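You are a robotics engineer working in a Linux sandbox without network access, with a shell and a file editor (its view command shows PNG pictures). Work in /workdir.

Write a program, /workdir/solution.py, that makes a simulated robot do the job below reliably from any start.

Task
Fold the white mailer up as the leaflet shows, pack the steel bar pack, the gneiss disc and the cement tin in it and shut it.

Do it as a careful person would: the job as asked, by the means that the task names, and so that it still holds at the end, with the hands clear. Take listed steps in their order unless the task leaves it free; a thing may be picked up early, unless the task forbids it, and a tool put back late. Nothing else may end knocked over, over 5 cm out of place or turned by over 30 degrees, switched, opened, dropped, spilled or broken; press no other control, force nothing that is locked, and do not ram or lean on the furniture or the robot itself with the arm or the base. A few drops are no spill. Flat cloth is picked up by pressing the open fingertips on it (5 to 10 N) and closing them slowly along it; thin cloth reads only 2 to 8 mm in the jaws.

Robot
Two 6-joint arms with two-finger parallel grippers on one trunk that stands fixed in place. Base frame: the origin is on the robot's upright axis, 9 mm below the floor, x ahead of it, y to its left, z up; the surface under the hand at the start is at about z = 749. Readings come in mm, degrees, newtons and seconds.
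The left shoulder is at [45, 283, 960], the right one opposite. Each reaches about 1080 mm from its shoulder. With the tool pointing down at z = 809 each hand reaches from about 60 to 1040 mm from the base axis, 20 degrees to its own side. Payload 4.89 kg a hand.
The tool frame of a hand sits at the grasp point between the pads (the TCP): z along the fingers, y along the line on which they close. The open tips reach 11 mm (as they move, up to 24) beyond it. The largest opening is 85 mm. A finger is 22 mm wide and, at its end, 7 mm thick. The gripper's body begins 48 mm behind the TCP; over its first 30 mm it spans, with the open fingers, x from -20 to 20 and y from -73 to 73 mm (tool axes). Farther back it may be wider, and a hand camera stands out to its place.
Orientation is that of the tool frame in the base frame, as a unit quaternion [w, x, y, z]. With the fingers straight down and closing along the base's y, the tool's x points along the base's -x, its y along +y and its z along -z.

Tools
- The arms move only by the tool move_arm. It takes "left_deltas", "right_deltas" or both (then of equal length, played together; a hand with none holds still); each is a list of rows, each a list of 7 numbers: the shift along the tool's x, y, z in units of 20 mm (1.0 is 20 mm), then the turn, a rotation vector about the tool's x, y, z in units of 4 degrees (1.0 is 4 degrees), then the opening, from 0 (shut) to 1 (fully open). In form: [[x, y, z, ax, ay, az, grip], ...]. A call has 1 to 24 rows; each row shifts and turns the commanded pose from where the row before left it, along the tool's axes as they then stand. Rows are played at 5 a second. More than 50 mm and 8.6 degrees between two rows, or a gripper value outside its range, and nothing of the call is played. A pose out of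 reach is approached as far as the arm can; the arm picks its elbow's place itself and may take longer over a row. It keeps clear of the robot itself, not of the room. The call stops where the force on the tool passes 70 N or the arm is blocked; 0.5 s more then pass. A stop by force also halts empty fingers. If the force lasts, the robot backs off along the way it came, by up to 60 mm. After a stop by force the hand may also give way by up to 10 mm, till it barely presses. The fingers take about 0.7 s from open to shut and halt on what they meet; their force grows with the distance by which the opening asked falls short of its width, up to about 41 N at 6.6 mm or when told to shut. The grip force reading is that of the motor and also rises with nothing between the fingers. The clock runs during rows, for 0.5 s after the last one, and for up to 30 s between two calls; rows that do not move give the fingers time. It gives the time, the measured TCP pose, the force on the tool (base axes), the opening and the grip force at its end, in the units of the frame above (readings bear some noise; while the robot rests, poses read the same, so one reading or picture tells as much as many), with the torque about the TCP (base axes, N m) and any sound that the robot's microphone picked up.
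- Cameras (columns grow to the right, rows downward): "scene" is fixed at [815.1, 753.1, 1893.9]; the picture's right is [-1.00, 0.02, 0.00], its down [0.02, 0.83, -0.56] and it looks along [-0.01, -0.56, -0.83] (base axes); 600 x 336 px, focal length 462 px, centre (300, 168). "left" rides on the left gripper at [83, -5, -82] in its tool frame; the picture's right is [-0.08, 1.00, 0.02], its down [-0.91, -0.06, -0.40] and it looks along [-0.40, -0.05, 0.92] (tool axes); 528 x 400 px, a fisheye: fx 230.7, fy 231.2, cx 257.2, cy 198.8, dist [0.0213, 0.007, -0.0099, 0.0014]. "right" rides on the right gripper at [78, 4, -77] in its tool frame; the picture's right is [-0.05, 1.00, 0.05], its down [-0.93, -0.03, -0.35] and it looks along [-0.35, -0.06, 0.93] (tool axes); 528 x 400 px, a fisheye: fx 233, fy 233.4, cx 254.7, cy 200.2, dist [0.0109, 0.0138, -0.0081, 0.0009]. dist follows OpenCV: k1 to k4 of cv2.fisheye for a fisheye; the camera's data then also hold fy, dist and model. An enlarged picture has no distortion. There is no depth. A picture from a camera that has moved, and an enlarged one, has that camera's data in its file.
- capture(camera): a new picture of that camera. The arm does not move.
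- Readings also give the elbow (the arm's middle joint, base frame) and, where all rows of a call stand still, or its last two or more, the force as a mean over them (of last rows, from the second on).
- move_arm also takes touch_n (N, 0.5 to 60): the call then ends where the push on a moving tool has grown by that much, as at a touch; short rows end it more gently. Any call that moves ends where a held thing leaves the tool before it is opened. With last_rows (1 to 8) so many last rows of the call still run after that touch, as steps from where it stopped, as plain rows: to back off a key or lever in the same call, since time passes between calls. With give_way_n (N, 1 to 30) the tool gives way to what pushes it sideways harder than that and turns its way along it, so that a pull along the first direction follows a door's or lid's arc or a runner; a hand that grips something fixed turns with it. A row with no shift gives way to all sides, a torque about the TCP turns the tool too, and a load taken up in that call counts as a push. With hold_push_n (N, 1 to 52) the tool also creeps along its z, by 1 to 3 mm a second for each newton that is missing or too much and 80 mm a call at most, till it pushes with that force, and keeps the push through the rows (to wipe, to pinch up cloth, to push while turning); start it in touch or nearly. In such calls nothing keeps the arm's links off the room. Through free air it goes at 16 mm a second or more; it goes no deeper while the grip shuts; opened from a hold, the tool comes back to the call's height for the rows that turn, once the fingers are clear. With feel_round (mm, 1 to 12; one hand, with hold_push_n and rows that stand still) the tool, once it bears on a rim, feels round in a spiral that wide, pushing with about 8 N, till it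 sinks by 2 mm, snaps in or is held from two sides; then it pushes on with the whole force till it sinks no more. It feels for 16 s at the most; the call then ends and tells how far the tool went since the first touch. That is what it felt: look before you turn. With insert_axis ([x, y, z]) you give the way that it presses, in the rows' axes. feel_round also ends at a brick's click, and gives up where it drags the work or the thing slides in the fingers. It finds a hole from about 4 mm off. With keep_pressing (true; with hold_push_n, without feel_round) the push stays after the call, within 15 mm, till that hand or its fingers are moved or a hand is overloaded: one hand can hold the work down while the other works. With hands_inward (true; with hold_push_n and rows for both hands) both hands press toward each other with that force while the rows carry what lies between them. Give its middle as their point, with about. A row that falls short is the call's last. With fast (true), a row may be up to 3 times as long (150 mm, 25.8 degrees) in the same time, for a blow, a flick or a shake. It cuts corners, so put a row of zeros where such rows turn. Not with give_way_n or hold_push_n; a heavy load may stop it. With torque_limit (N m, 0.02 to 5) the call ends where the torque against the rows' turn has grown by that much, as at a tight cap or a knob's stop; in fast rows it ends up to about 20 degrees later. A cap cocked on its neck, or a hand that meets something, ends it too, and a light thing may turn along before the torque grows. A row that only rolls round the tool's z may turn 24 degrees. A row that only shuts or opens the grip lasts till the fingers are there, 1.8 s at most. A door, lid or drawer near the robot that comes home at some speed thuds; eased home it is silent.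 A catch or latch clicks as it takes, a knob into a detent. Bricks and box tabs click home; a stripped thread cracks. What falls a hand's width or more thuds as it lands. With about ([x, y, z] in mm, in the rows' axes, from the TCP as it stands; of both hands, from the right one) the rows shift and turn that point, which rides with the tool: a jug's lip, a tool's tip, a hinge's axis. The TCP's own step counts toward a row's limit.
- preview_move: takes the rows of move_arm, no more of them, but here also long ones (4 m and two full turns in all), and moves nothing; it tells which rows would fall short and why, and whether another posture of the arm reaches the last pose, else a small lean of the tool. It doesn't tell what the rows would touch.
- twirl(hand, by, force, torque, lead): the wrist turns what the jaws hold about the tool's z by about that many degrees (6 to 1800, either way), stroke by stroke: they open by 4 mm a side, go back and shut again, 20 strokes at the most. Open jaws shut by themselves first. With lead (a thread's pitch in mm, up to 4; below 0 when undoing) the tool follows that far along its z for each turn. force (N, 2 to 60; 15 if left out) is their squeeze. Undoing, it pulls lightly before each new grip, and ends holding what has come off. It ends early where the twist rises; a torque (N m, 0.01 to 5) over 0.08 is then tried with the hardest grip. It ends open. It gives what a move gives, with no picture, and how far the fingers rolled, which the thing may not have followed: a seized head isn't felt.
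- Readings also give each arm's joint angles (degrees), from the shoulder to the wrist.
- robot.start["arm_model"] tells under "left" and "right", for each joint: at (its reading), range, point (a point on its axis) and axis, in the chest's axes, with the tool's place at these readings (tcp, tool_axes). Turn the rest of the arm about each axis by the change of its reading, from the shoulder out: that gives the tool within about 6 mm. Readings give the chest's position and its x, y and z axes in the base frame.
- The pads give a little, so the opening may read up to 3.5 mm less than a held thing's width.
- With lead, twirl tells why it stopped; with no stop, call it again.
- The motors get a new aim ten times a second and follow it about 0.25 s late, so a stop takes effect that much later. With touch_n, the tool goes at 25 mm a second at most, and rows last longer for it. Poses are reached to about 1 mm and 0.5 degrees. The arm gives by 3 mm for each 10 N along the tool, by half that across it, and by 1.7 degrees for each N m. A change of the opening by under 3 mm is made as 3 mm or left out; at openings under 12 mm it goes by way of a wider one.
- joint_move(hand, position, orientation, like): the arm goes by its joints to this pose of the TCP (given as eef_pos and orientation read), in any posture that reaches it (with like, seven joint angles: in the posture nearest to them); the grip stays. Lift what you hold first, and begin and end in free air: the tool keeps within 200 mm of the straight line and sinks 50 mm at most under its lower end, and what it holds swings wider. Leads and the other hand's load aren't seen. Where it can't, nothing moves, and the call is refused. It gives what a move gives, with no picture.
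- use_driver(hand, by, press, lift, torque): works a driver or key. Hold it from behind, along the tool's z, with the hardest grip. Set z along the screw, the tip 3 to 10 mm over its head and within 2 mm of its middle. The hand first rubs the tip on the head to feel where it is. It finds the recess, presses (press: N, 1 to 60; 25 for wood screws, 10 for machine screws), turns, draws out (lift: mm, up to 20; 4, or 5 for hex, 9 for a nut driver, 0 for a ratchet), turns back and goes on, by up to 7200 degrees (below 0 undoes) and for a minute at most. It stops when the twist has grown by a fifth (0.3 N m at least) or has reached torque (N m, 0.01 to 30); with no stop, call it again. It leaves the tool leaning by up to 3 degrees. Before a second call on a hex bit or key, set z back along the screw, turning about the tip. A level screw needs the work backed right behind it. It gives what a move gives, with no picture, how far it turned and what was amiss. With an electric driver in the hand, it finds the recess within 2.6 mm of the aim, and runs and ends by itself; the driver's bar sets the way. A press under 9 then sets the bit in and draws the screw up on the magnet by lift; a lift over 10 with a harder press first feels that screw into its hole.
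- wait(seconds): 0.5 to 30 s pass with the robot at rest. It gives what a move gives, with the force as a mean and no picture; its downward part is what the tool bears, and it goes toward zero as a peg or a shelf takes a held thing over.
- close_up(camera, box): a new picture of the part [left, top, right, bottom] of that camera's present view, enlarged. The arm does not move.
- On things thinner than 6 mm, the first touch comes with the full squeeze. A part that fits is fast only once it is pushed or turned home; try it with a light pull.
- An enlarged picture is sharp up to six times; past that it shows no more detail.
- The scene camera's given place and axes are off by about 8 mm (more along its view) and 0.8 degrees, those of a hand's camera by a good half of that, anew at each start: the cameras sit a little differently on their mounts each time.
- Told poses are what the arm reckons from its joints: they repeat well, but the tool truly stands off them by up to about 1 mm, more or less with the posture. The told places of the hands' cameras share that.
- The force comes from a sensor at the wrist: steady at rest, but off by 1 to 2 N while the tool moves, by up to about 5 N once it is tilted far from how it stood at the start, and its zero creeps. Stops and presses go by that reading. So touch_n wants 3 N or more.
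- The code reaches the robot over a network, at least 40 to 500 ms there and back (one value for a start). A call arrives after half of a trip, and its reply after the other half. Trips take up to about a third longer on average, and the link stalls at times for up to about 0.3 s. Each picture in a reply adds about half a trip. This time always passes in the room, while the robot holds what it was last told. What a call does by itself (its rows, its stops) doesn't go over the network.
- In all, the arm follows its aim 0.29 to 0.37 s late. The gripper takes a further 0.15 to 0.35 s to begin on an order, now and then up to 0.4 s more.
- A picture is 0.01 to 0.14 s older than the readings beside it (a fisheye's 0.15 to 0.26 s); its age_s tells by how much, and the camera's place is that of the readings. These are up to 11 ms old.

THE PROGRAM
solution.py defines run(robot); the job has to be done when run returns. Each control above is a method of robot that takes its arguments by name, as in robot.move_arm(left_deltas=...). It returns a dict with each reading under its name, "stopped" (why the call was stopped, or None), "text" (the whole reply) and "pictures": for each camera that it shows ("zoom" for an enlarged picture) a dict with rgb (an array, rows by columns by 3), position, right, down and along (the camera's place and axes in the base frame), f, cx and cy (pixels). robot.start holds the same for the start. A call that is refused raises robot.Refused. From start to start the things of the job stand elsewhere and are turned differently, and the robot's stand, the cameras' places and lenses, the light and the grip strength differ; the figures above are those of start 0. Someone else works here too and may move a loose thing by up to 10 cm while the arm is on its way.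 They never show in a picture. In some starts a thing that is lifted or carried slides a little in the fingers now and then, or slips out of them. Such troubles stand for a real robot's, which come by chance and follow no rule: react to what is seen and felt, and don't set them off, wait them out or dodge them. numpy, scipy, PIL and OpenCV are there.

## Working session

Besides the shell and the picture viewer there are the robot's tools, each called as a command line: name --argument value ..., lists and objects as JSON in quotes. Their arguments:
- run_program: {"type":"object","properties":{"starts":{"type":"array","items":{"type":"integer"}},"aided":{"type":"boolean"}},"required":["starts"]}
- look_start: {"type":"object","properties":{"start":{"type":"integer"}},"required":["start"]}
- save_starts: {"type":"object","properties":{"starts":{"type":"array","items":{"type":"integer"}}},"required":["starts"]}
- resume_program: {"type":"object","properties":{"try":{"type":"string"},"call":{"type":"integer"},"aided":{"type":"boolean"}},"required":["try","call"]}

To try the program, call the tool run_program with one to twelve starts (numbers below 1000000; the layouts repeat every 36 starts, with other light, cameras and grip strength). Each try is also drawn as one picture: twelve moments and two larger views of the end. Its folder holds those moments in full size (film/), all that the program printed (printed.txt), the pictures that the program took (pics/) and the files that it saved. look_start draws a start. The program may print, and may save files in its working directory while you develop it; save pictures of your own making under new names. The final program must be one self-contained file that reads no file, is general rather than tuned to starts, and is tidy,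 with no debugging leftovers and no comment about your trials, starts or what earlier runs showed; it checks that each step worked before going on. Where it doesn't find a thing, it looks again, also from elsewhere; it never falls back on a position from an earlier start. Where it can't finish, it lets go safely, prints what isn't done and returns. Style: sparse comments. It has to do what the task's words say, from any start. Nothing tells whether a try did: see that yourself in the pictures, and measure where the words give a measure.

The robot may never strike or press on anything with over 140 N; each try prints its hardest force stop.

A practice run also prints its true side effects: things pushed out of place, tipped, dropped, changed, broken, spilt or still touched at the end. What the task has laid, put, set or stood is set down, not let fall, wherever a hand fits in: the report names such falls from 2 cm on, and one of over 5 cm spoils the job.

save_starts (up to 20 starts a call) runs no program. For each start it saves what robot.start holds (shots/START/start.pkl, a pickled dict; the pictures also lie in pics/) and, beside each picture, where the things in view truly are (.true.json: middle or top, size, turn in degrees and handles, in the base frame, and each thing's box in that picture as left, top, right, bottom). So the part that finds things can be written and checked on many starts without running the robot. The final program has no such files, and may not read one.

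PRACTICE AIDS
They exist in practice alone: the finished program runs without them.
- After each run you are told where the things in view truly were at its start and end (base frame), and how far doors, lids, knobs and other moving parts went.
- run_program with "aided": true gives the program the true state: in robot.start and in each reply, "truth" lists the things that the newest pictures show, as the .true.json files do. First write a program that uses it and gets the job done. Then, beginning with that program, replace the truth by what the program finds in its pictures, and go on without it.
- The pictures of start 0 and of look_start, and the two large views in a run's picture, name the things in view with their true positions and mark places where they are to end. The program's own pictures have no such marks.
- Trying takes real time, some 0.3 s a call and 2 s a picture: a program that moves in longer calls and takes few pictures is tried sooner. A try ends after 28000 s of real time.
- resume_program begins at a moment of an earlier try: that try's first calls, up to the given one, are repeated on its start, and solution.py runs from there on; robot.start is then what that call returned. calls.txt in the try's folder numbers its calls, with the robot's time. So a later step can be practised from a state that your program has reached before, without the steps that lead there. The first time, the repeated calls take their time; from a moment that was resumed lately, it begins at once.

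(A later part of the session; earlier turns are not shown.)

run_program --starts '[146,149,156,171,174,147,148,153,155,160,161,162]' --aided true

```text
start 146: the program ran to its end; ended at 792 s after 436 calls; force stops 0; side effects: none; picture: runs/060_start146/film.png
truly, at the start (base frame, mm): white mailer middle [678.0, 435.0, 746.0], turned 139.0 degrees; steel bar pack middle [639.0, 37.0, 753.0], turned 94.0 degrees; white mailer inside top [675.0, 432.0, 748.0], turned 139.0 degrees; gneiss disc middle [692.0, 694.0, 754.0], turned 26.0 degrees; cement tin middle [570.0, 90.0, 754.0], turned -160.0 degrees; white mailer right inner wall middle [523.0, 569.0, 746.0], turned to 0.0 degrees (shut 90.0, open 0.0); white mailer right wall top middle [549.0, 546.0, 746.0], turned to 0.0 degrees (shut 90.0, open 0.0); white mailer right outer wall middle [576.0, 524.0, 746.0], turned to 0.0 degrees (shut 90.0, open 0.0); white mailer right back ear middle [521.0, 449.0, 746.0], turned to 0.0 degrees (shut 90.0, open 0.0); white mailer right lid wing middle [469.0, 371.0, 746.0], turned to 0.0 degrees (shut 90.0, open 0.0); white mailer right front ear middle [641.0, 588.0, 746.0], turned to -0.0 degrees (shut 90.0, open 0.0); white mailer tuck flap middle [499.0, 229.0, 746.0], turned to -0.0 degrees (shut 90.0, open 0.0); white mailer back wall middle [616.0, 365.0, 746.0], turned to -0.0 degrees (shut 90.0, open 0.0); white mailer lid middle [557.0, 296.0, 746.0], turned to -0.0 degrees (shut 90.0, open 0.0); white mailer left lid wing middle [643.0, 219.0, 746.0], turned to 0.0 degrees (shut 90.0, open 0.0); white mailer front wall middle [738.0, 505.0, 746.0], turned to 0.0 degrees (shut 90.0, open 0.0)
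truly, at the end (base frame, mm): white mailer middle [476.0, 134.0, 746.0], turned -93.0 degrees; white mailer right wall top middle [471.0, 34.0, 809.0], turned to 86.2 degrees (shut 90.0, open 0.0); white mailer left wall top middle [481.0, 234.0, 809.0], turned to 89.9 degrees (shut 90.0, open 0.0); white mailer right outer wall middle [471.0, 30.0, 778.0], turned to 89.6 degrees (shut 90.0, open 0.0); white mailer left outer wall middle [481.0, 237.0, 778.0], turned to 89.6 degrees (shut 90.0, open 0.0); white mailer right inner wall middle [471.0, 37.0, 779.0], turned to 93.1 degrees (shut 90.0, open 0.0); white mailer right lid wing middle [472.0, 43.0, 783.0], turned to 94.3 degrees (shut 90.0, open 0.0); white mailer left inner wall middle [481.0, 230.0, 778.0], turned to 89.4 degrees (shut 90.0, open 0.0); white mailer left lid wing middle [481.0, 224.0, 783.0], turned to 95.0 degrees (shut 90.0, open 0.0); white mailer lid middle [476.0, 134.0, 807.0], turned to 91.1 degrees (shut 90.0, open 0.0); white mailer front wall middle [414.0, 137.0, 777.0], turned to 89.2 degrees (shut 90.0, open 0.0); white mailer tuck flap middle [417.0, 136.0, 776.0], turned to 88.5 degrees (shut 90.0, open 0.0); white mailer back wall middle [537.0, 131.0, 778.0], turned to 91.1 degrees (shut 90.0, open 0.0)
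truly, parts that move: white mailer right inner wall turns from 90 (shut) to 0 (open) degrees: 0 at the start, 0 to 119.5 on the way, 93.1 at the end; white mailer right wall top turns from 90 (shut) to 0 (open) degrees: 0 at the start, 0 to 99.4 on the way, 86.2 at the end; white mailer right outer wall turns from 90 (shut) to 0 (open) degrees: 0 at the start, 0 to 90.4 on the way, 89.6 at the end; white mailer right back ear turns from 90 (shut) to 0 (open) degrees: 0 at the start, -15.2 to 159.5 on the way, 89.5 at the end; white mailer right lid wing turns from 90 (shut) to 0 (open) degrees: 0 at the start, 0 to 160.7 on the way, 94.3 at the end; white mailer right front ear turns from 90 (shut) to 0 (open) degrees: -0 at the start, -14.7 to 157.3 on the way, 89.6 at the end; white mailer tuck flap turns from 90 (shut) to 0 (open) degrees: -0 at the start, -0.6 to 108.3 on the way, 88.5 at the end; white mailer back wall turns from 90 (shut) to 0 (open) degrees: -0 at the start, -1 to 142.1 on the way, 91.1 at the end
done

start 149: the program ran to its end; ended at 859 s after 444 calls; force stops 0; side effects: none; picture: runs/060_start149/film.png
truly, at the start (base frame, mm): white mailer middle [702.0, 41.0, 733.0], turned 177.0 degrees; steel bar pack middle [640.0, -328.0, 741.0], turned 179.0 degrees; white mailer inside top [702.0, 37.0, 735.0], turned 177.0 degrees; gneiss disc middle [461.0, -104.0, 740.0], turned 91.0 degrees; cement tin middle [906.0, 480.0, 741.0], turned 123.0 degrees; white mailer tuck flap middle [690.0, -231.0, 733.0], turned to -0.0 degrees (shut 90.0, open 0.0); white mailer right front ear middle [579.0, 139.0, 733.0], turned to -0.0 degrees (shut 90.0, open 0.0); white mailer front wall middle [707.0, 134.0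, 733.0], turned to 0.0 degrees (shut 90.0, open 0.0); white mailer lid middle [694.0, -143.0, 733.0], turned to -0.0 degrees (shut 90.0, open 0.0); white mailer right lid wing middle [578.0, -138.0, 733.0], turned to 0.0 degrees (shut 90.0, open 0.0); white mailer right outer wall middle [568.0, 48.0, 733.0], turned to 0.0 degrees (shut 90.0, open 0.0); white mailer left lid wing middle [809.0, -149.0, 733.0], turned to 0.0 degrees (shut 90.0, open 0.0); white mailer right wall top middle [533.0, 49.0, 733.0], turned to 0.0 degrees (shut 90.0, open 0.0); white mailer right inner wall middle [498.0, 51.0, 733.0], turned to 0.0 degrees (shut 90.0, open 0.0); white mailer back wall middle [698.0, -52.0, 733.0], turned to -0.0 degrees (shut 90.0, open 0.0); white mailer right back ear middle [571.0, -44.0, 733.0], turned to 0.0 degrees (shut 90.0, open 0.0)
truly, at the end (base frame, mm): white mailer right wall top middle [566.0, -35.0, 796.0], turned to 87.9 degrees (shut 90.0, open 0.0); white mailer left wall top middle [662.0, 141.0, 796.0], turned to 85.6 degrees (shut 90.0, open 0.0); white mailer right outer wall middle [564.0, -38.0, 765.0], turned to 89.6 degrees (shut 90.0, open 0.0); white mailer left outer wall middle [664.0, 144.0, 765.0], turned to 89.6 degrees (shut 90.0, open 0.0); white mailer right inner wall middle [568.0, -32.0, 765.0], turned to 91.4 degrees (shut 90.0, open 0.0); white mailer right lid wing middle [571.0, -26.0, 770.0], turned to 94.9 degrees (shut 90.0, open 0.0); white mailer left inner wall middle [660.0, 137.0, 766.0], turned to 93.7 degrees (shut 90.0, open 0.0); white mailer left lid wing middle [657.0, 132.0, 770.0], turned to 94.6 degrees (shut 90.0, open 0.0); white mailer lid middle [614.0, 53.0, 794.0], turned to 91.0 degrees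 (shut 90.0, open 0.0); white mailer front wall middle [560.0, 83.0, 764.0], turned to 89.2 degrees (shut 90.0, open 0.0); white mailer tuck flap middle [562.0, 81.0, 763.0], turned to 88.6 degrees (shut 90.0, open 0.0); white mailer back wall middle [667.0, 24.0, 765.0], turned to 91.2 degrees (shut 90.0, open 0.0)
truly, parts that move: white mailer tuck flap turns from 90 (shut) to 0 (open) degrees: -0 at the start, -0.3 to 115 on the way, 88.6 at the end; white mailer right front ear turns from 90 (shut) to 0 (open) degrees: -0 at the start, -23.5 to 164.3 on the way, 89.5 at the end; white mailer front wall turns from 90 (shut) to 0 (open) degrees: 0 at the start, -4.3 to 144.9 on the way, 89.2 at the end; white mailer lid turns from 90 (shut) to 0 (open) degrees: -0 at the start, -5.3 to 91 on the way, 91 at the end; white mailer right lid wing turns from 90 (shut) to 0 (open) degrees: 0 at the start, 0 to 161 on the way, 94.9 at the end; white mailer right outer wall turns from 90 (shut) to 0 (open) degrees: 0 at the start, 0 to 90.4 on the way, 89.6 at the end; white mailer left lid wing turns from 90 (shut) to 0 (open) degrees: 0 at the start, 0 to 163.5 on the way, 94.6 at the end; white mailer right wall top turns from 90 (shut) to 0 (open) degrees: 0 at the start, 0 to 99.4 on the way, 87.9 at the end
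done

start 156: the program ran to its end; ended at 796 s after 405 calls; force stops 0; side effects: none; picture: runs/060_start156/film.png
truly, at the start (base frame, mm): white mailer middle [745.0, 9.0, 736.0], turned -132.0 degrees; steel bar pack middle [635.0, -256.0, 743.0], turned -59.0 degrees; white mailer inside top [748.0, 6.0, 737.0], turned -132.0 degrees; gneiss disc middle [463.0, -152.0, 743.0], turned -81.0 degrees; cement tin middle [1041.0, 86.0, 743.0], turned 161.0 degrees; white mailer right inner wall middle [609.0, -143.0, 736.0], turned to 0.0 degrees (shut 90.0, open 0.0); white mailer right wall top middle [632.0, -117.0, 736.0], turned to 0.0 degrees (shut 90.0, open 0.0); white mailer right back ear middle [728.0, -147.0, 736.0], turned to 0.0 degrees (shut 90.0, open 0.0); white mailer right outer wall middle [655.0, -92.0, 736.0], turned to 0.0 degrees (shut 90.0, open 0.0); white mailer right lid wing middle [806.0, -201.0, 736.0], turned to 0.0 degrees (shut 90.0, open 0.0); white mailer left front ear middle [762.0, 165.0, 736.0], turned to -0.0 degrees (shut 90.0, open 0.0); white mailer right front ear middle [592.0, -25.0, 736.0], turned to -0.0 degrees (shut 90.0, open 0.0); white mailer front wall middle [676.0, 71.0, 736.0], turned to 0.0 degrees (shut 90.0, open 0.0); white mailer back wall middle [815.0, -53.0, 736.0], turned to -0.0 degrees (shut 90.0, open 0.0); white mailer left outer wall middle [836.0, 109.0, 736.0], turned to 0.0 degrees (shut 90.0, open 0.0); white mailer left wall top middle [859.0, 135.0, 736.0], turned to 0.0 degrees (shut 90.0, open 0.0)
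truly, at the end (base frame, mm): white mailer left wall top middle [701.0, 34.0, 799.0], turned to 87.9 degrees (shut 90.0, open 0.0); white mailer right wall top middle [571.0, -119.0, 799.0], turned to 87.1 degrees (shut 90.0, open 0.0); white mailer right outer wall middle [569.0, -122.0, 768.0], turned to 89.6 degrees (shut 90.0, open 0.0); white mailer left outer wall middle [703.0, 36.0, 768.0], turned to 89.6 degrees (shut 90.0, open 0.0); white mailer right inner wall middle [574.0, -116.0, 768.0], turned to 92.2 degrees (shut 90.0, open 0.0); white mailer left inner wall middle [698.0, 31.0, 768.0], turned to 91.4 degrees (shut 90.0, open 0.0); white mailer right lid wing middle [578.0, -112.0, 773.0], turned to 94.7 degrees (shut 90.0, open 0.0); white mailer left lid wing middle [694.0, 26.0, 773.0], turned to 95.3 degrees (shut 90.0, open 0.0); white mailer lid middle [636.0, -43.0, 796.0], turned to 91.0 degrees (shut 90.0, open 0.0); white mailer front wall middle [589.0, -3.0, 767.0], turned to 89.2 degrees (shut 90.0, open 0.0); white mailer back wall middle [682.0, -82.0, 767.0], turned to 91.2 degrees (shut 90.0, open 0.0)
truly, parts that move: white mailer right inner wall turns from 90 (shut) to 0 (open) degrees: 0 at the start, 0 to 119.4 on the way, 92.2 at the end; white mailer right wall top turns from 90 (shut) to 0 (open) degrees: 0 at the start, 0 to 99.2 on the way, 87.1 at the end; white mailer right back ear turns from 90 (shut) to 0 (open) degrees: 0 at the start, -17.1 to 150.4 on the way, 89.6 at the end; white mailer right outer wall turns from 90 (shut) to 0 (open) degrees: 0 at the start, 0 to 90.4 on the way, 89.6 at the end; white mailer right lid wing turns from 90 (shut) to 0 (open) degrees: 0 at the start, 0 to 160.6 on the way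, 94.7 at the end; white mailer left front ear turns from 90 (shut) to 0 (open) degrees: -0 at the start, -17.5 to 160.8 on the way, 89.5 at the end; white mailer right front ear turns from 90 (shut) to 0 (open) degrees: -0 at the start, -17.5 to 164.3 on the way, 89.6 at the end; white mailer front wall turns from 90 (shut) to 0 (open) degrees: 0 at the start, -4.2 to 142.7 on the way, 89.2 at the end
done

start 171: the program ran to its end; ended at 958 s after 444 calls; force stops 0; side effects: none; picture: runs/060_start171/film.png
truly, at the start (base frame, mm): white mailer middle [660.0, 388.0, 736.0], turned -23.0 degrees; steel bar pack middle [430.0, 203.0, 742.0], turned 162.0 degrees; white mailer inside top [661.0, 391.0, 737.0], turned -23.0 degrees; gneiss disc middle [443.0, 336.0, 743.0], turned 41.0 degrees; cement tin middle [669.0, 762.0, 743.0], turned -144.0 degrees; white mailer left inner wall middle [472.0, 468.0, 736.0], turned to 0.0 degrees (shut 90.0, open 0.0); white mailer left wall top middle [503.0, 454.0, 736.0], turned to 0.0 degrees (shut 90.0, open 0.0); white mailer front wall middle [623.0, 302.0, 736.0], turned to 0.0 degrees (shut 90.0, open 0.0); white mailer left outer wall middle [535.0, 441.0, 736.0], turned to 0.0 degrees (shut 90.0, open 0.0); white mailer right front ear middle [741.0, 253.0, 736.0], turned to -0.0 degrees (shut 90.0, open 0.0); white mailer left back ear middle [578.0, 522.0, 736.0], turned to 0.0 degrees (shut 90.0, open 0.0); white mailer left front ear middle [506.0, 353.0, 736.0], turned to -0.0 degrees (shut 90.0, open 0.0); white mailer left lid wing middle [626.0, 604.0, 736.0], turned to 0.0 degrees (shut 90.0, open 0.0); white mailer back wall middle [696.0, 473.0, 736.0], turned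 to -0.0 degrees (shut 90.0, open 0.0); white mailer right outer wall middle [784.0, 335.0, 736.0], turned to 0.0 degrees (shut 90.0, open 0.0); white mailer right wall top middle [816.0, 321.0, 736.0], turned to 0.0 degrees (shut 90.0, open 0.0)
truly, at the end (base frame, mm): white mailer left wall top middle [493.0, 213.0, 799.0], turned to 93.2 degrees (shut 90.0, open 0.0); white mailer right wall top middle [464.0, 15.0, 799.0], turned to 87.5 degrees (shut 90.0, open 0.0); white mailer left outer wall middle [494.0, 216.0, 768.0], turned to 89.6 degrees (shut 90.0, open 0.0); white mailer right outer wall middle [464.0, 11.0, 768.0], turned to 89.6 degrees (shut 90.0, open 0.0); white mailer left lid wing middle [492.0, 203.0, 773.0], turned to 95.5 degrees (shut 90.0, open 0.0); white mailer left inner wall middle [493.0, 209.0, 767.0], turned to 86.1 degrees (shut 90.0, open 0.0); white mailer right inner wall middle [465.0, 18.0, 768.0], turned to 91.8 degrees (shut 90.0, open 0.0); white mailer right lid wing middle [466.0, 25.0, 773.0], turned to 94.9 degrees (shut 90.0, open 0.0); white mailer lid middle [479.0, 114.0, 796.0], turned to 91.0 degrees (shut 90.0, open 0.0); white mailer front wall middle [417.0, 123.0, 767.0], turned to 89.2 degrees (shut 90.0, open 0.0); white mailer tuck flap middle [420.0, 122.0, 766.0], turned to 88.6 degrees (shut 90.0, open 0.0); white mailer back wall middle [539.0, 105.0, 767.0], turned to 91.2 degrees (shut 90.0, open 0.0)
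truly, parts that move: white mailer left inner wall turns from 90 (shut) to 0 (open) degrees: 0 at the start, 0 to 118.9 on the way, 86.1 at the end; white mailer left wall top turns from 90 (shut) to 0 (open) degrees: 0 at the start, 0 to 99.1 on the way, 93.2 at the end; white mailer front wall turns from 90 (shut) to 0 (open) degrees: 0 at the start, -4.1 to 141.6 on the way, 89.2 at the end; white mailer left outer wall turns from 90 (shut) to 0 (open) degrees: 0 at the start, 0 to 90.5 on the way, 89.6 at the end; white mailer right front ear turns from 90 (shut) to 0 (open) degrees: -0 at the start, -13.9 to 163.2 on the way, 89.6 at the end; white mailer left back ear turns from 90 (shut) to 0 (open) degrees: 0 at the start, -12.3 to 157.7 on the way, 89.6 at the end; white mailer left front ear turns from 90 (shut) to 0 (open) degrees: -0 at the start, -13.9 to 162.4 on the way, 89.5 at the end; white mailer left lid wing turns from 90 (shut) to 0 (open) degrees: 0 at the start, 0 to 161.8 on the way, 95.5 at the end
done

start 174: the program ran to its end; ended at 413 s after 212 calls; force stops 0; side effects: none; picture: runs/060_start174/film.png
truly, at the start (base frame, mm): white mailer middle [785.0, 368.0, 741.0], turned 54.0 degrees; steel bar pack middle [678.0, 795.0, 748.0], turned 37.0 degrees; white mailer inside top [782.0, 370.0, 743.0], turned 54.0 degrees; gneiss disc middle [484.0, 99.0, 749.0], turned 168.0 degrees; cement tin middle [510.0, -27.0, 748.0], turned -86.0 degrees; white mailer tuck flap middle [564.0, 526.0, 741.0], turned to -0.0 degrees (shut 90.0, open 0.0); white mailer left inner wall middle [666.0, 202.0, 741.0], turned to 0.0 degrees (shut 90.0, open 0.0); white mailer left lid wing middle [567.0, 382.0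, 741.0], turned to 0.0 degrees (shut 90.0, open 0.0); white mailer left wall top middle [686.0, 230.0, 741.0], turned to 0.0 degrees (shut 90.0, open 0.0); white mailer lid middle [635.0, 475.0, 741.0], turned to -0.0 degrees (shut 90.0, open 0.0); white mailer left outer wall middle [707.0, 258.0, 741.0], turned to 0.0 degrees (shut 90.0, open 0.0); white mailer left front ear middle [786.0, 211.0, 741.0], turned to -0.0 degrees (shut 90.0, open 0.0); white mailer left back ear middle [637.0, 318.0, 741.0], turned to 0.0 degrees (shut 90.0, open 0.0); white mailer right lid wing middle [702.0, 570.0, 741.0], turned to 0.0 degrees (shut 90.0, open 0.0); white mailer back wall middle [709.0, 422.0, 741.0], turned to -0.0 degrees (shut 90.0, open 0.0)
truly, at the end (base frame, mm): white mailer middle [491.0, 114.0, 741.0], turned -103.0 degrees; steel bar pack middle [678.0, 795.0, 748.0], turned 37.0 degrees; white mailer inside top [495.0, 113.0, 743.0], turned -103.0 degrees; gneiss disc middle [633.0, 656.0, 749.0], turned 168.0 degrees; cement tin middle [839.0, -123.0, 748.0], turned -86.0 degrees; white mailer right lid wing middle [563.0, -22.0, 858.0], turned to 0.1 degrees (shut 90.0, open 0.0); white mailer right front ear middle [391.0, 7.0, 770.0], turned to -0.4 degrees (shut 90.0, open 0.0); white mailer left lid wing middle [617.0, 203.0, 858.0], turned to 0.1 degrees (shut 90.0, open 0.0); white mailer left front ear middle [467.0, 216.0, 778.0], turned to 102.9 degrees (shut 90.0, open 0.0); white mailer right inner wall middle [443.0, -85.0, 741.0], turned to -0.0 degrees (shut 90.0, open 0.0); white mailer left inner wall middle [538.0, 313.0, 741.0], turned to -0.0 degrees (shut 90.0, open 0.0); white mailer right wall top middle [451.0, -51.0,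 741.0], turned to 0.1 degrees (shut 90.0, open 0.0); white mailer left wall top middle [530.0, 279.0, 741.0], turned to 0.1 degrees (shut 90.0, open 0.0); white mailer right outer wall middle [459.0, -17.0, 741.0], turned to 0.0 degrees (shut 90.0, open 0.0); white mailer right back ear middle [531.0, -27.0, 769.0], turned to -0.9 degrees (shut 90.0, open 0.0); white mailer left outer wall middle [522.0, 245.0, 741.0], turned to 0.0 degrees (shut 90.0, open 0.0)
truly, parts that move: white mailer tuck flap turns from 90 (shut) to 0 (open) degrees: -0 at the start, -1.2 to 1.1 on the way, -1.2 at the end; white mailer left inner wall turns from 90 (shut) to 0 (open) degrees: 0 at the start, 0 to 0 on the way, -0 at the end; white mailer left lid wing turns from 90 (shut) to 0 (open) degrees: 0 at the start, 0 to 0.1 on the way, 0.1 at the end; white mailer left wall top turns from 90 (shut) to 0 (open) degrees: 0 at the start, 0 to 0.1 on the way, 0.1 at the end; white mailer lid turns from 90 (shut) to 0 (open) degrees: -0 at the start, -9.1 to 8.8 on the way, -0.1 at the end; white mailer left outer wall turns from 90 (shut) to 0 (open) degrees: 0 at the start, 0 to 0.3 on the way, 0 at the end; white mailer left front ear turns from 90 (shut) to 0 (open) degrees: -0 at the start, -12.1 to 172 on the way, 102.9 at the end; white mailer left back ear turns from 90 (shut) to 0 (open) degrees: 0 at the start, -13.1 to 157.4 on the way, 90.9 at the end
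FAILED folding the left ears in the card did not stay folded

start 147: the program ran to its end; ended at 717 s after 377 calls; force stops 0; side effects: none; picture: runs/060_start147/film.png
truly, at the start (base frame, mm): white mailer middle [708.0, 96.0, 736.0], turned -131.0 degrees; steel bar pack middle [418.0, -184.0, 742.0], turned 171.0 degrees; white mailer inside top [711.0, 93.0, 738.0], turned -131.0 degrees; gneiss disc middle [506.0, -109.0, 743.0], turned -150.0 degrees; cement tin middle [865.0, 309.0, 744.0], turned -147.0 degrees; white mailer right inner wall middle [574.0, -58.0, 736.0], turned to 0.0 degrees (shut 90.0, open 0.0); white mailer right wall top middle [597.0, -32.0, 736.0], turned to 0.0 degrees (shut 90.0, open 0.0); white mailer front wall middle [638.0, 157.0, 736.0], turned to 0.0 degrees (shut 90.0, open 0.0); white mailer right outer wall middle [620.0, -6.0, 736.0], turned to 0.0 degrees (shut 90.0, open 0.0); white mailer right back ear middle [694.0, -61.0, 736.0], turned to 0.0 degrees (shut 90.0, open 0.0); white mailer left front ear middle [723.0, 252.0, 736.0], turned to -0.0 degrees (shut 90.0, open 0.0); white mailer right front ear middle [555.0, 60.0, 736.0], turned to -0.0 degrees (shut 90.0, open 0.0); white mailer right lid wing middle [772.0, -113.0, 736.0], turned to 0.0 degrees (shut 90.0, open 0.0); white mailer left outer wall middle [797.0, 198.0, 736.0], turned to 0.0 degrees (shut 90.0, open 0.0)
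truly, at the end (base frame, mm): white mailer left wall top middle [754.0, 170.0, 800.0], turned to 83.6 degrees (shut 90.0, open 0.0); white mailer right wall top middle [645.0, 2.0, 799.0], turned to 88.8 degrees (shut 90.0, open 0.0); white mailer left outer wall middle [756.0, 173.0, 768.0], turned to 89.6 degrees (shut 90.0, open 0.0); white mailer right outer wall middle [643.0, -1.0, 768.0], turned to 89.6 degrees (shut 90.0, open 0.0); white mailer left inner wall middle [752.0, 167.0, 769.0], turned to 95.7 degrees (shut 90.0, open 0.0); white mailer left lid wing middle [749.0, 162.0, 773.0], turned to 95.2 degrees (shut 90.0, open 0.0); white mailer right inner wall middle [647.0, 5.0, 768.0], turned to 90.6 degrees (shut 90.0, open 0.0); white mailer right lid wing middle [651.0, 10.0, 773.0], turned to 94.4 degrees (shut 90.0, open 0.0); white mailer lid middle [700.0, 86.0, 797.0], turned to 91.0 degrees (shut 90.0, open 0.0); white mailer front wall middle [648.0, 120.0, 767.0], turned to 89.2 degrees (shut 90.0, open 0.0); white mailer tuck flap middle [650.0, 118.0, 766.0], turned to 88.6 degrees (shut 90.0, open 0.0); white mailer back wall middle [751.0, 53.0, 768.0], turned to 91.2 degrees (shut 90.0, open 0.0)
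truly, parts that move: white mailer right inner wall turns from 90 (shut) to 0 (open) degrees: 0 at the start, 0 to 119.7 on the way, 90.6 at the end; white mailer right wall top turns from 90 (shut) to 0 (open) degrees: 0 at the start, 0 to 99.5 on the way, 88.8 at the end; white mailer front wall turns from 90 (shut) to 0 (open) degrees: 0 at the start, -4.1 to 142.6 on the way, 89.2 at the end; white mailer right outer wall turns from 90 (shut) to 0 (open) degrees: 0 at the start, 0 to 90.4 on the way, 89.6 at the end; white mailer right back ear turns from 90 (shut) to 0 (open) degrees: 0 at the start, -19.1 to 156.4 on the way, 89.5 at the end; white mailer left front ear turns from 90 (shut) to 0 (open) degrees: -0 at the start, -17.2 to 160.5 on the way, 89.5 at the end; white mailer right front ear turns from 90 (shut) to 0 (open) degrees: -0 at the start, -17.2 to 158.9 on the way, 89.6 at the end; white mailer right lid wing turns from 90 (shut) to 0 (open) degrees: 0 at the start, 0 to 160.5 on the way, 94.4 at the end
done

start 148: the program ran to its end; ended at 790 s after 404 calls; force stops 0; side effects: none; picture: runs/060_start148/film.png
truly, at the start (base frame, mm): white mailer middle [685.0, 149.0, 732.0], turned -104.0 degrees; steel bar pack middle [554.0, -122.0, 739.0], turned -49.0 degrees; white mailer inside top [689.0, 148.0, 733.0], turned -104.0 degrees; gneiss disc middle [402.0, -180.0, 740.0], turned -117.0 degrees; cement tin middle [974.0, 420.0, 740.0], turned 23.0 degrees; white mailer left front ear middle [628.0, 295.0, 732.0], turned to -0.0 degrees (shut 90.0, open 0.0); white mailer right inner wall middle [634.0, -49.0, 732.0], turned to 0.0 degrees (shut 90.0, open 0.0); white mailer left wall top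 middle [727.0, 313.0, 732.0], turned to 0.0 degrees (shut 90.0, open 0.0); white mailer left outer wall middle [719.0, 279.0, 732.0], turned to 0.0 degrees (shut 90.0, open 0.0); white mailer right wall top middle [642.0, -16.0, 732.0], turned to 0.0 degrees (shut 90.0, open 0.0); white mailer left inner wall middle [736.0, 346.0, 732.0], turned to 0.0 degrees (shut 90.0, open 0.0); white mailer front wall middle [595.0, 172.0, 732.0], turned to 0.0 degrees (shut 90.0, open 0.0); white mailer right outer wall middle [651.0, 18.0, 732.0], turned to 0.0 degrees (shut 90.0, open 0.0); white mailer right front ear middle [564.0, 48.0, 732.0], turned to -0.0 degrees (shut 90.0, open 0.0); white mailer right back ear middle [742.0, 2.0, 732.0], turned to 0.0 degrees (shut 90.0, open 0.0); white mailer left back ear middle [806.0, 249.0, 732.0], turned to 0.0 degrees (shut 90.0, open 0.0)
truly, at the end (base frame, mm): white mailer left wall top middle [697.0, 239.0, 795.0], turned to 82.6 degrees (shut 90.0, open 0.0); white mailer right wall top middle [615.0, 56.0, 795.0], turned to 91.4 degrees (shut 90.0, open 0.0); white mailer left outer wall middle [698.0, 242.0, 764.0], turned to 89.6 degrees (shut 90.0, open 0.0); white mailer right outer wall middle [614.0, 53.0, 764.0], turned to 89.6 degrees (shut 90.0, open 0.0); white mailer left inner wall middle [695.0, 235.0, 765.0], turned to 96.7 degrees (shut 90.0, open 0.0); white mailer left lid wing middle [693.0, 230.0, 769.0], turned to 94.2 degrees (shut 90.0, open 0.0); white mailer right inner wall middle [617.0, 59.0, 764.0], turned to 87.9 degrees (shut 90.0, open 0.0); white mailer right lid wing middle [620.0, 66.0, 769.0], turned to 96.1 degrees (shut 90.0, open 0.0); white mailer lid middle [656.0, 147.0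, 793.0], turned to 91.0 degrees (shut 90.0, open 0.0); white mailer front wall middle [599.0, 173.0, 763.0], turned to 89.2 degrees (shut 90.0, open 0.0); white mailer tuck flap middle [602.0, 171.0, 762.0], turned to 88.6 degrees (shut 90.0, open 0.0); white mailer back wall middle [712.0, 123.0, 764.0], turned to 91.2 degrees (shut 90.0, open 0.0)
truly, parts that move: white mailer left front ear turns from 90 (shut) to 0 (open) degrees: -0 at the start, -18.5 to 161.4 on the way, 89.5 at the end; white mailer right inner wall turns from 90 (shut) to 0 (open) degrees: 0 at the start, 0 to 119.9 on the way, 87.9 at the end; white mailer left wall top turns from 90 (shut) to 0 (open) degrees: 0 at the start, 0 to 92.8 on the way, 82.6 at the end; white mailer left outer wall turns from 90 (shut) to 0 (open) degrees: 0 at the start, 0 to 90.4 on the way, 89.6 at the end; white mailer right wall top turns from 90 (shut) to 0 (open) degrees: 0 at the start, 0 to 99.5 on the way, 91.4 at the end; white mailer left inner wall turns from 90 (shut) to 0 (open) degrees: 0 at the start, 0 to 119.4 on the way, 96.7 at the end; white mailer front wall turns from 90 (shut) to 0 (open) degrees: 0 at the start, -4.1 to 143.1 on the way, 89.2 at the end; white mailer right outer wall turns from 90 (shut) to 0 (open) degrees: 0 at the start, 0 to 90.4 on the way, 89.6 at the end
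done

start 153: the program ran to its end; ended at 807 s after 393 calls; force stops 0; side effects: none; picture: runs/060_start153/film.png
truly, at the start (base frame, mm): white mailer middle [748.0, 201.0, 748.0], turned -103.0 degrees; steel bar pack middle [537.0, -21.0, 755.0], turned 35.0 degrees; white mailer inside top [752.0, 200.0, 749.0], turned -103.0 degrees; gneiss disc middle [944.0, 479.0, 755.0], turned -128.0 degrees; cement tin middle [445.0, -59.0, 756.0], turned 116.0 degrees; white mailer left front ear middle [688.0, 346.0, 748.0], turned to -0.0 degrees (shut 90.0, open 0.0); white mailer right inner wall middle [700.0, 2.0, 748.0], turned to 0.0 degrees (shut 90.0, open 0.0); white mailer front wall middle [658.0, 222.0, 748.0], turned to 0.0 degrees (shut 90.0, open 0.0); white mailer right wall top middle [708.0, 35.0, 748.0], turned to 0.0 degrees (shut 90.0, open 0.0); white mailer right front ear middle [629.0, 98.0, 748.0], turned to -0.0 degrees (shut 90.0, open 0.0); white mailer right outer wall middle [716.0, 69.0, 748.0], turned to 0.0 degrees (shut 90.0, open 0.0); white mailer left outer wall middle [779.0, 332.0, 748.0], turned to 0.0 degrees (shut 90.0, open 0.0); white mailer left wall top middle [787.0, 366.0, 748.0], turned to 0.0 degrees (shut 90.0, open 0.0); white mailer left inner wall middle [795.0, 399.0, 748.0], turned to 0.0 degrees (shut 90.0, open 0.0); white mailer right back ear middle [807.0, 55.0, 748.0], turned to 0.0 degrees (shut 90.0, open 0.0)
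truly, at the end (base frame, mm): white mailer right wall top middle [604.0, 68.0, 811.0], turned to 88.9 degrees (shut 90.0, open 0.0); white mailer left wall top middle [681.0, 253.0, 811.0], turned to 84.4 degrees (shut 90.0, open 0.0); white mailer right outer wall middle [603.0, 65.0, 780.0], turned to 89.6 degrees (shut 90.0, open 0.0); white mailer left outer wall middle [683.0, 256.0, 780.0], turned to 89.6 degrees (shut 90.0, open 0.0); white mailer right inner wall middle [606.0, 71.0, 780.0], turned to 90.5 degrees (shut 90.0, open 0.0); white mailer right lid wing middle [608.0, 77.0, 785.0], turned to 95.1 degrees (shut 90.0, open 0.0); white mailer left inner wall middle [680.0, 249.0, 780.0], turned to 94.9 degrees (shut 90.0, open 0.0); white mailer left lid wing middle [678.0, 243.0, 785.0], turned to 94.9 degrees (shut 90.0, open 0.0); white mailer lid middle [643.0, 160.0, 808.0], turned to 91.0 degrees (shut 90.0, open 0.0); white mailer front wall middle [586.0, 184.0, 779.0], turned to 89.2 degrees (shut 90.0, open 0.0); white mailer tuck flap middle [588.0, 183.0, 778.0], turned to 88.6 degrees (shut 90.0, open 0.0); white mailer back wall middle [699.0, 137.0, 779.0], turned to 91.2 degrees (shut 90.0, open 0.0)
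truly, parts that move: white mailer left front ear turns from 90 (shut) to 0 (open) degrees: -0 at the start, -20.7 to 159.4 on the way, 89.5 at the end; white mailer right inner wall turns from 90 (shut) to 0 (open) degrees: 0 at the start, 0 to 120.6 on the way, 90.5 at the end; white mailer front wall turns from 90 (shut) to 0 (open) degrees: 0 at the start, -4.3 to 143.9 on the way, 89.2 at the end; white mailer right wall top turns from 90 (shut) to 0 (open) degrees: 0 at the start, 0 to 99.2 on the way, 88.9 at the end; white mailer right front ear turns from 90 (shut) to 0 (open) degrees: -0 at the start, -20.7 to 162 on the way, 89.6 at the end; white mailer right outer wall turns from 90 (shut) to 0 (open) degrees: 0 at the start, 0 to 90.4 on the way, 89.6 at the end; white mailer left outer wall turns from 90 (shut) to 0 (open) degrees: 0 at the start, 0 to 90.4 on the way, 89.6 at the end; white mailer left wall top turns from 90 (shut) to 0 (open) degrees: 0 at the start, 0 to 98.2 on the way, 84.4 at the end
done

start 155: the program ran to its end; ended at 883 s after 433 calls; force stops 0; side effects: none; picture: runs/060_start155/film.png
truly, at the start (base frame, mm): white mailer middle [793.0, 221.0, 746.0], turned 171.0 degrees; steel bar pack middle [504.0, -94.0, 753.0], turned 12.0 degrees; white mailer inside top [792.0, 217.0, 747.0], turned 171.0 degrees; gneiss disc middle [566.0, -13.0, 754.0], turned 160.0 degrees; cement tin middle [892.0, 462.0, 754.0], turned 148.0 degrees; white mailer right inner wall middle [591.0, 253.0, 746.0], turned to -0.0 degrees (shut 90.0, open 0.0); white mailer right wall top middle [625.0, 248.0, 746.0], turned to -0.0 degrees (shut 90.0, open 0.0); white mailer right front ear middle [681.0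, 332.0, 746.0], turned to -0.0 degrees (shut 90.0, open 0.0); white mailer right outer wall middle [660.0, 242.0, 746.0], turned to -0.0 degrees (shut 90.0, open 0.0); white mailer right lid wing middle [650.0, 56.0, 746.0], turned to 0.0 degrees (shut 90.0, open 0.0); white mailer right back ear middle [653.0, 151.0, 746.0], turned to 0.0 degrees (shut 90.0, open 0.0); white mailer tuck flap middle [750.0, -48.0, 746.0], turned to -0.0 degrees (shut 90.0, open 0.0); white mailer front wall middle [807.0, 313.0, 746.0], turned to 0.0 degrees (shut 90.0, open 0.0); white mailer lid middle [764.0, 39.0, 746.0], turned to -0.0 degrees (shut 90.0, open 0.0); white mailer back wall middle [778.0, 129.0, 746.0], turned to -0.0 degrees (shut 90.0, open 0.0); white mailer left lid wing middle [878.0, 20.0, 746.0], turned to 0.0 degrees (shut 90.0, open 0.0)
truly, at the end (base frame, mm): white mailer left wall top middle [722.0, 225.0, 809.0], turned to 84.5 degrees (shut 90.0, open 0.0); white mailer right wall top middle [624.0, 51.0, 809.0], turned to 91.8 degrees (shut 90.0, open 0.0); white mailer left outer wall middle [724.0, 228.0, 778.0], turned to 89.6 degrees (shut 90.0, open 0.0); white mailer right outer wall middle [622.0, 48.0, 778.0], turned to 89.6 degrees (shut 90.0, open 0.0); white mailer left inner wall middle [720.0, 222.0, 779.0], turned to 94.8 degrees (shut 90.0, open 0.0); white mailer left lid wing middle [717.0, 216.0, 783.0], turned to 94.9 degrees (shut 90.0, open 0.0); white mailer right lid wing middle [629.0, 59.0, 783.0], turned to 94.9 degrees (shut 90.0, open 0.0); white mailer right inner wall middle [626.0, 54.0, 778.0], turned to 87.5 degrees (shut 90.0, open 0.0); white mailer lid middle [673.0, 138.0, 807.0], turned to 91.0 degrees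 (shut 90.0, open 0.0); white mailer front wall middle [619.0, 168.0, 777.0], turned to 89.2 degrees (shut 90.0, open 0.0); white mailer back wall middle [726.0, 108.0, 778.0], turned to 91.2 degrees (shut 90.0, open 0.0)
truly, parts that move: white mailer right inner wall turns from 90 (shut) to 0 (open) degrees: -0 at the start, -0 to 120.4 on the way, 87.5 at the end; white mailer right wall top turns from 90 (shut) to 0 (open) degrees: -0 at the start, -0 to 99.3 on the way, 91.8 at the end; white mailer right front ear turns from 90 (shut) to 0 (open) degrees: -0 at the start, -21.2 to 157.8 on the way, 89.6 at the end; white mailer right outer wall turns from 90 (shut) to 0 (open) degrees: -0 at the start, -0 to 90.4 on the way, 89.6 at the end; white mailer right lid wing turns from 90 (shut) to 0 (open) degrees: 0 at the start, 0 to 160.9 on the way, 94.9 at the end; white mailer right back ear turns from 90 (shut) to 0 (open) degrees: 0 at the start, -17.2 to 156.3 on the way, 89.5 at the end; white mailer tuck flap turns from 90 (shut) to 0 (open) degrees: -0 at the start, -0.3 to 112.2 on the way, 88.6 at the end; white mailer front wall turns from 90 (shut) to 0 (open) degrees: 0 at the start, -4.3 to 144.1 on the way, 89.2 at the end
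done

start 160: the program ran to its end; ended at 789 s after 387 calls; force stops 0; side effects: none; picture: runs/060_start160/film.png
truly, at the start (base frame, mm): white mailer middle [691.0, 150.0, 749.0], turned -134.0 degrees; steel bar pack middle [917.0, 438.0, 755.0], turned 73.0 degrees; white mailer inside top [694.0, 147.0, 750.0], turned -134.0 degrees; gneiss disc middle [605.0, -244.0, 756.0], turned -90.0 degrees; cement tin middle [499.0, -34.0, 757.0], turned -27.0 degrees; white mailer left front ear middle [712.0, 306.0, 749.0], turned to -0.0 degrees (shut 90.0, open 0.0); white mailer left outer wall middle [784.0, 248.0, 749.0], turned to 0.0 degrees (shut 90.0, open 0.0); white mailer left wall top middle [808.0, 273.0, 749.0], turned to 0.0 degrees (shut 90.0, open 0.0); white mailer front wall middle [624.0, 214.0, 749.0], turned to 0.0 degrees (shut 90.0, open 0.0); white mailer left inner wall middle [832.0, 298.0, 749.0], turned to 0.0 degrees (shut 90.0, open 0.0); white mailer right inner wall middle [550.0, 2.0, 749.0], turned to 0.0 degrees (shut 90.0, open 0.0); white mailer right wall top middle [573.0, 27.0, 749.0], turned to 0.0 degrees (shut 90.0, open 0.0); white mailer right back ear middle [669.0, -5.0, 749.0], turned to 0.0 degrees (shut 90.0, open 0.0); white mailer right outer wall middle [597.0, 52.0, 749.0], turned to 0.0 degrees (shut 90.0, open 0.0); white mailer left back ear middle [845.0, 179.0, 749.0], turned to 0.0 degrees (shut 90.0, open 0.0); white mailer right lid wing middle [745.0, -61.0, 749.0], turned to 0.0 degrees (shut 90.0, open 0.0)
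truly, at the end (base frame, mm): white mailer right wall top middle [621.0, 55.0, 812.0], turned to 89.6 degrees (shut 90.0, open 0.0); white mailer left wall top middle [712.0, 234.0, 812.0], turned to 87.5 degrees (shut 90.0, open 0.0); white mailer right outer wall middle [620.0, 52.0, 780.0], turned to 89.6 degrees (shut 90.0, open 0.0); white mailer left outer wall middle [713.0, 237.0, 780.0], turned to 89.6 degrees (shut 90.0, open 0.0); white mailer right lid wing middle [626.0, 63.0, 786.0], turned to 93.7 degrees (shut 90.0, open 0.0); white mailer right inner wall middle [623.0, 58.0, 781.0], turned to 89.8 degrees (shut 90.0, open 0.0); white mailer left inner wall middle [710.0, 230.0, 781.0], turned to 91.8 degrees (shut 90.0, open 0.0); white mailer left lid wing middle [707.0, 224.0, 786.0], turned to 95.4 degrees (shut 90.0, open 0.0); white mailer lid middle [667.0, 144.0, 809.0], turned to 91.2 degrees (shut 90.0, open 0.0); white mailer front wall middle [611.0, 172.0, 780.0], turned to 89.3 degrees (shut 90.0, open 0.0); white mailer back wall middle [721.0, 117.0, 780.0], turned to 91.0 degrees (shut 90.0, open 0.0)
truly, parts that move: white mailer left front ear turns from 90 (shut) to 0 (open) degrees: -0 at the start, -22.4 to 159.2 on the way, 89.6 at the end; white mailer left outer wall turns from 90 (shut) to 0 (open) degrees: 0 at the start, 0 to 90.4 on the way, 89.6 at the end; white mailer left wall top turns from 90 (shut) to 0 (open) degrees: 0 at the start, 0 to 98.8 on the way, 87.5 at the end; white mailer front wall turns from 90 (shut) to 0 (open) degrees: 0 at the start, -4.5 to 144.5 on the way, 89.3 at the end; white mailer left inner wall turns from 90 (shut) to 0 (open) degrees: 0 at the start, 0 to 118.3 on the way, 91.8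 at the end; white mailer right inner wall turns from 90 (shut) to 0 (open) degrees: 0 at the start, 0 to 109.7 on the way, 89.8 at the end; white mailer right wall top turns from 90 (shut) to 0 (open) degrees: 0 at the start, 0 to 99.6 on the way, 89.6 at the end; white mailer right back ear turns from 90 (shut) to 0 (open) degrees: 0 at the start, -16.3 to 155 on the way, 89.5 at the end
done

start 161: the program ran to its end; ended at 855 s after 445 calls; force stops 0; side effects: none; picture: runs/060_start161/film.png
truly, at the start (base frame, mm): white mailer middle [697.0, 30.0, 732.0], turned -153.0 degrees; steel bar pack middle [611.0, -215.0, 739.0], turned -164.0 degrees; white mailer inside top [699.0, 26.0, 734.0], turned -153.0 degrees; gneiss disc middle [428.0, -126.0, 739.0], turned -86.0 degrees; cement tin middle [1094.0, 265.0, 740.0], turned 60.0 degrees; white mailer right lid wing middle [680.0, -188.0, 732.0], turned to 0.0 degrees (shut 90.0, open 0.0); white mailer tuck flap middle [822.0, -212.0, 732.0], turned to -0.0 degrees (shut 90.0, open 0.0); white mailer lid middle [782.0, -134.0, 732.0], turned to -0.0 degrees (shut 90.0, open 0.0); white mailer right back ear middle [626.0, -110.0, 732.0], turned to 0.0 degrees (shut 90.0, open 0.0); white mailer right front ear middle [542.0, 53.0, 732.0], turned to -0.0 degrees (shut 90.0, open 0.0); white mailer front wall middle [655.0, 112.0, 732.0], turned to 0.0 degrees (shut 90.0, open 0.0); white mailer back wall middle [740.0, -53.0, 732.0], turned to -0.0 degrees (shut 90.0, open 0.0); white mailer right outer wall middle [577.0, -32.0, 732.0], turned to 0.0 degrees (shut 90.0, open 0.0); white mailer left lid wing middle [885.0, -82.0, 732.0], turned to 0.0 degrees (shut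 90.0, open 0.0); white mailer right wall top middle [546.0, -48.0, 732.0], turned to 0.0 degrees (shut 90.0, open 0.0); white mailer left front ear middle [768.0, 170.0, 732.0], turned to -0.0 degrees (shut 90.0, open 0.0)
truly, at the end (base frame, mm): white mailer left wall top middle [703.0, 135.0, 795.0], turned to 85.7 degrees (shut 90.0, open 0.0); white mailer right wall top middle [591.0, -32.0, 795.0], turned to 85.9 degrees (shut 90.0, open 0.0); white mailer left outer wall middle [704.0, 138.0, 764.0], turned to 89.6 degrees (shut 90.0, open 0.0); white mailer right outer wall middle [590.0, -35.0, 764.0], turned to 89.6 degrees (shut 90.0, open 0.0); white mailer left inner wall middle [701.0, 132.0, 765.0], turned to 93.6 degrees (shut 90.0, open 0.0); white mailer left lid wing middle [697.0, 126.0, 770.0], turned to 95.7 degrees (shut 90.0, open 0.0); white mailer right inner wall middle [594.0, -29.0, 765.0], turned to 93.4 degrees (shut 90.0, open 0.0); white mailer right lid wing middle [597.0, -23.0, 770.0], turned to 95.2 degrees (shut 90.0, open 0.0); white mailer lid middle [647.0, 51.0, 793.0], turned to 91.0 degrees (shut 90.0, open 0.0); white mailer front wall middle [595.0, 86.0, 763.0], turned to 89.2 degrees (shut 90.0, open 0.0); white mailer back wall middle [698.0, 18.0, 764.0], turned to 91.2 degrees (shut 90.0, open 0.0)
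truly, parts that move: white mailer right lid wing turns from 90 (shut) to 0 (open) degrees: 0 at the start, 0 to 161.5 on the way, 95.2 at the end; white mailer tuck flap turns from 90 (shut) to 0 (open) degrees: -0 at the start, -0.4 to 111.8 on the way, 88.6 at the end; white mailer lid turns from 90 (shut) to 0 (open) degrees: -0 at the start, -4.8 to 91 on the way, 91 at the end; white mailer right back ear turns from 90 (shut) to 0 (open) degrees: 0 at the start, -15.9 to 156.4 on the way, 89.5 at the end; white mailer right front ear turns from 90 (shut) to 0 (open) degrees: -0 at the start, -21.5 to 158.7 on the way, 89.6 at the end; white mailer front wall turns from 90 (shut) to 0 (open) degrees: 0 at the start, -4.2 to 144.2 on the way, 89.2 at the end; white mailer back wall turns from 90 (shut) to 0 (open) degrees: -0 at the start, -0 to 142.1 on the way, 91.2 at the end; white mailer right outer wall turns from 90 (shut) to 0 (open) degrees: 0 at the start, 0 to 90.4 on the way, 89.6 at the end
done

start 162: the program ran to its end; ended at 553 s after 287 calls; force stops 1, the hardest at 70 N; side effects: none; picture: runs/060_start162/film.png
truly, at the start (base frame, mm): white mailer middle [717.0, 263.0, 747.0], turned -119.0 degrees; steel bar pack middle [930.0, 464.0, 754.0], turned 3.0 degrees; white mailer inside top [721.0, 261.0, 749.0], turned -119.0 degrees; gneiss disc middle [427.0, -134.0, 755.0], turned 87.0 degrees; cement tin middle [502.0, -10.0, 754.0], turned 62.0 degrees; white mailer right inner wall middle [618.0, 84.0, 747.0], turned to 0.0 degrees (shut 90.0, open 0.0); white mailer right wall top middle [635.0, 114.0, 747.0], turned to 0.0 degrees (shut 90.0, open 0.0); white mailer right back ear middle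 [735.0, 107.0, 747.0], turned to 0.0 degrees (shut 90.0, open 0.0); white mailer right outer wall middle [652.0, 145.0, 747.0], turned to 0.0 degrees (shut 90.0, open 0.0); white mailer right lid wing middle [823.0, 72.0, 747.0], turned to 0.0 degrees (shut 90.0, open 0.0); white mailer right front ear middle [575.0, 196.0, 747.0], turned to -0.0 degrees (shut 90.0, open 0.0); white mailer front wall middle [636.0, 308.0, 747.0], turned to 0.0 degrees (shut 90.0, open 0.0); white mailer left front ear middle [699.0, 419.0, 747.0], turned to -0.0 degrees (shut 90.0, open 0.0); white mailer back wall middle [799.0, 218.0, 747.0], turned to -0.0 degrees (shut 90.0, open 0.0); white mailer lid middle [878.0, 173.0, 747.0], turned to -0.0 degrees (shut 90.0, open 0.0); white mailer left outer wall middle [783.0, 381.0, 747.0], turned to 0.0 degrees (shut 90.0, open 0.0)
truly, at the end (base frame, mm): white mailer middle [621.0, 229.0, 747.0], turned -116.0 degrees; steel bar pack middle [930.0, 464.0, 754.0], turned 3.0 degrees; white mailer inside top [625.0, 228.0, 749.0], turned -116.0 degrees; gneiss disc middle [427.0, -134.0, 755.0], turned 87.0 degrees; cement tin middle [525.0, -172.0, 754.0], turned 61.0 degrees; white mailer left lid wing middle [743.0, 298.0, 870.0], turned to 0.0 degrees (shut 90.0, open 0.0); white mailer left inner wall middle [679.0, 347.0, 810.0], turned to 69.0 degrees (shut 90.0, open 0.0); white mailer left wall top middle [690.0, 368.0, 788.0], turned to 36.7 degrees (shut 90.0, open 0.0); white mailer right lid wing middle [640.0, 91.0, 870.0], turned to 0.0 degrees (shut 90.0, open 0.0); white mailer left front ear middle [624.0, 339.0, 785.0], turned to 90.6 degrees (shut 90.0, open 0.0); white mailer tuck flap middle [701.0, 190.0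, 956.0], turned to 1.1 degrees (shut 90.0, open 0.0); white mailer left outer wall middle [678.0, 345.0, 766.0], turned to 36.6 degrees (shut 90.0, open 0.0); white mailer left back ear middle [703.0, 306.0, 781.0], turned to 79.0 degrees (shut 90.0, open 0.0); white mailer right inner wall middle [530.0, 46.0, 747.0], turned to -0.0 degrees (shut 90.0, open 0.0); white mailer lid middle [691.0, 194.0, 869.0], turned to 1.4 degrees (shut 90.0, open 0.0); white mailer right wall top middle [545.0, 77.0, 747.0], turned to 0.0 degrees (shut 90.0, open 0.0)
truly, parts that move: white mailer right inner wall turns from 90 (shut) to 0 (open) degrees: 0 at the start, 0 to 0 on the way, -0 at the end; white mailer right wall top turns from 90 (shut) to 0 (open) degrees: 0 at the start, 0 to 0.1 on the way, 0 at the end; white mailer right back ear turns from 90 (shut) to 0 (open) degrees: 0 at the start, -12.8 to 149.9 on the way, 84.5 at the end; white mailer right outer wall turns from 90 (shut) to 0 (open) degrees: 0 at the start, 0 to 5 on the way, -0 at the end; white mailer right lid wing turns from 90 (shut) to 0 (open) degrees: 0 at the start, 0 to 0 on the way, 0 at the end; white mailer right front ear turns from 90 (shut) to 0 (open) degrees: -0 at the start, -5.9 to 163.8 on the way, 92.7 at the end; white mailer front wall turns from 90 (shut) to 0 (open) degrees: 0 at the start, -4.3 to 136.6 on the way, 69.5 at the end; white mailer left front ear turns from 90 (shut) to 0 (open) degrees: -0 at the start, -5.9 to 159.4 on the way, 90.6 at the end
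FAILED rolling the left wall over the card did not stay folded
```

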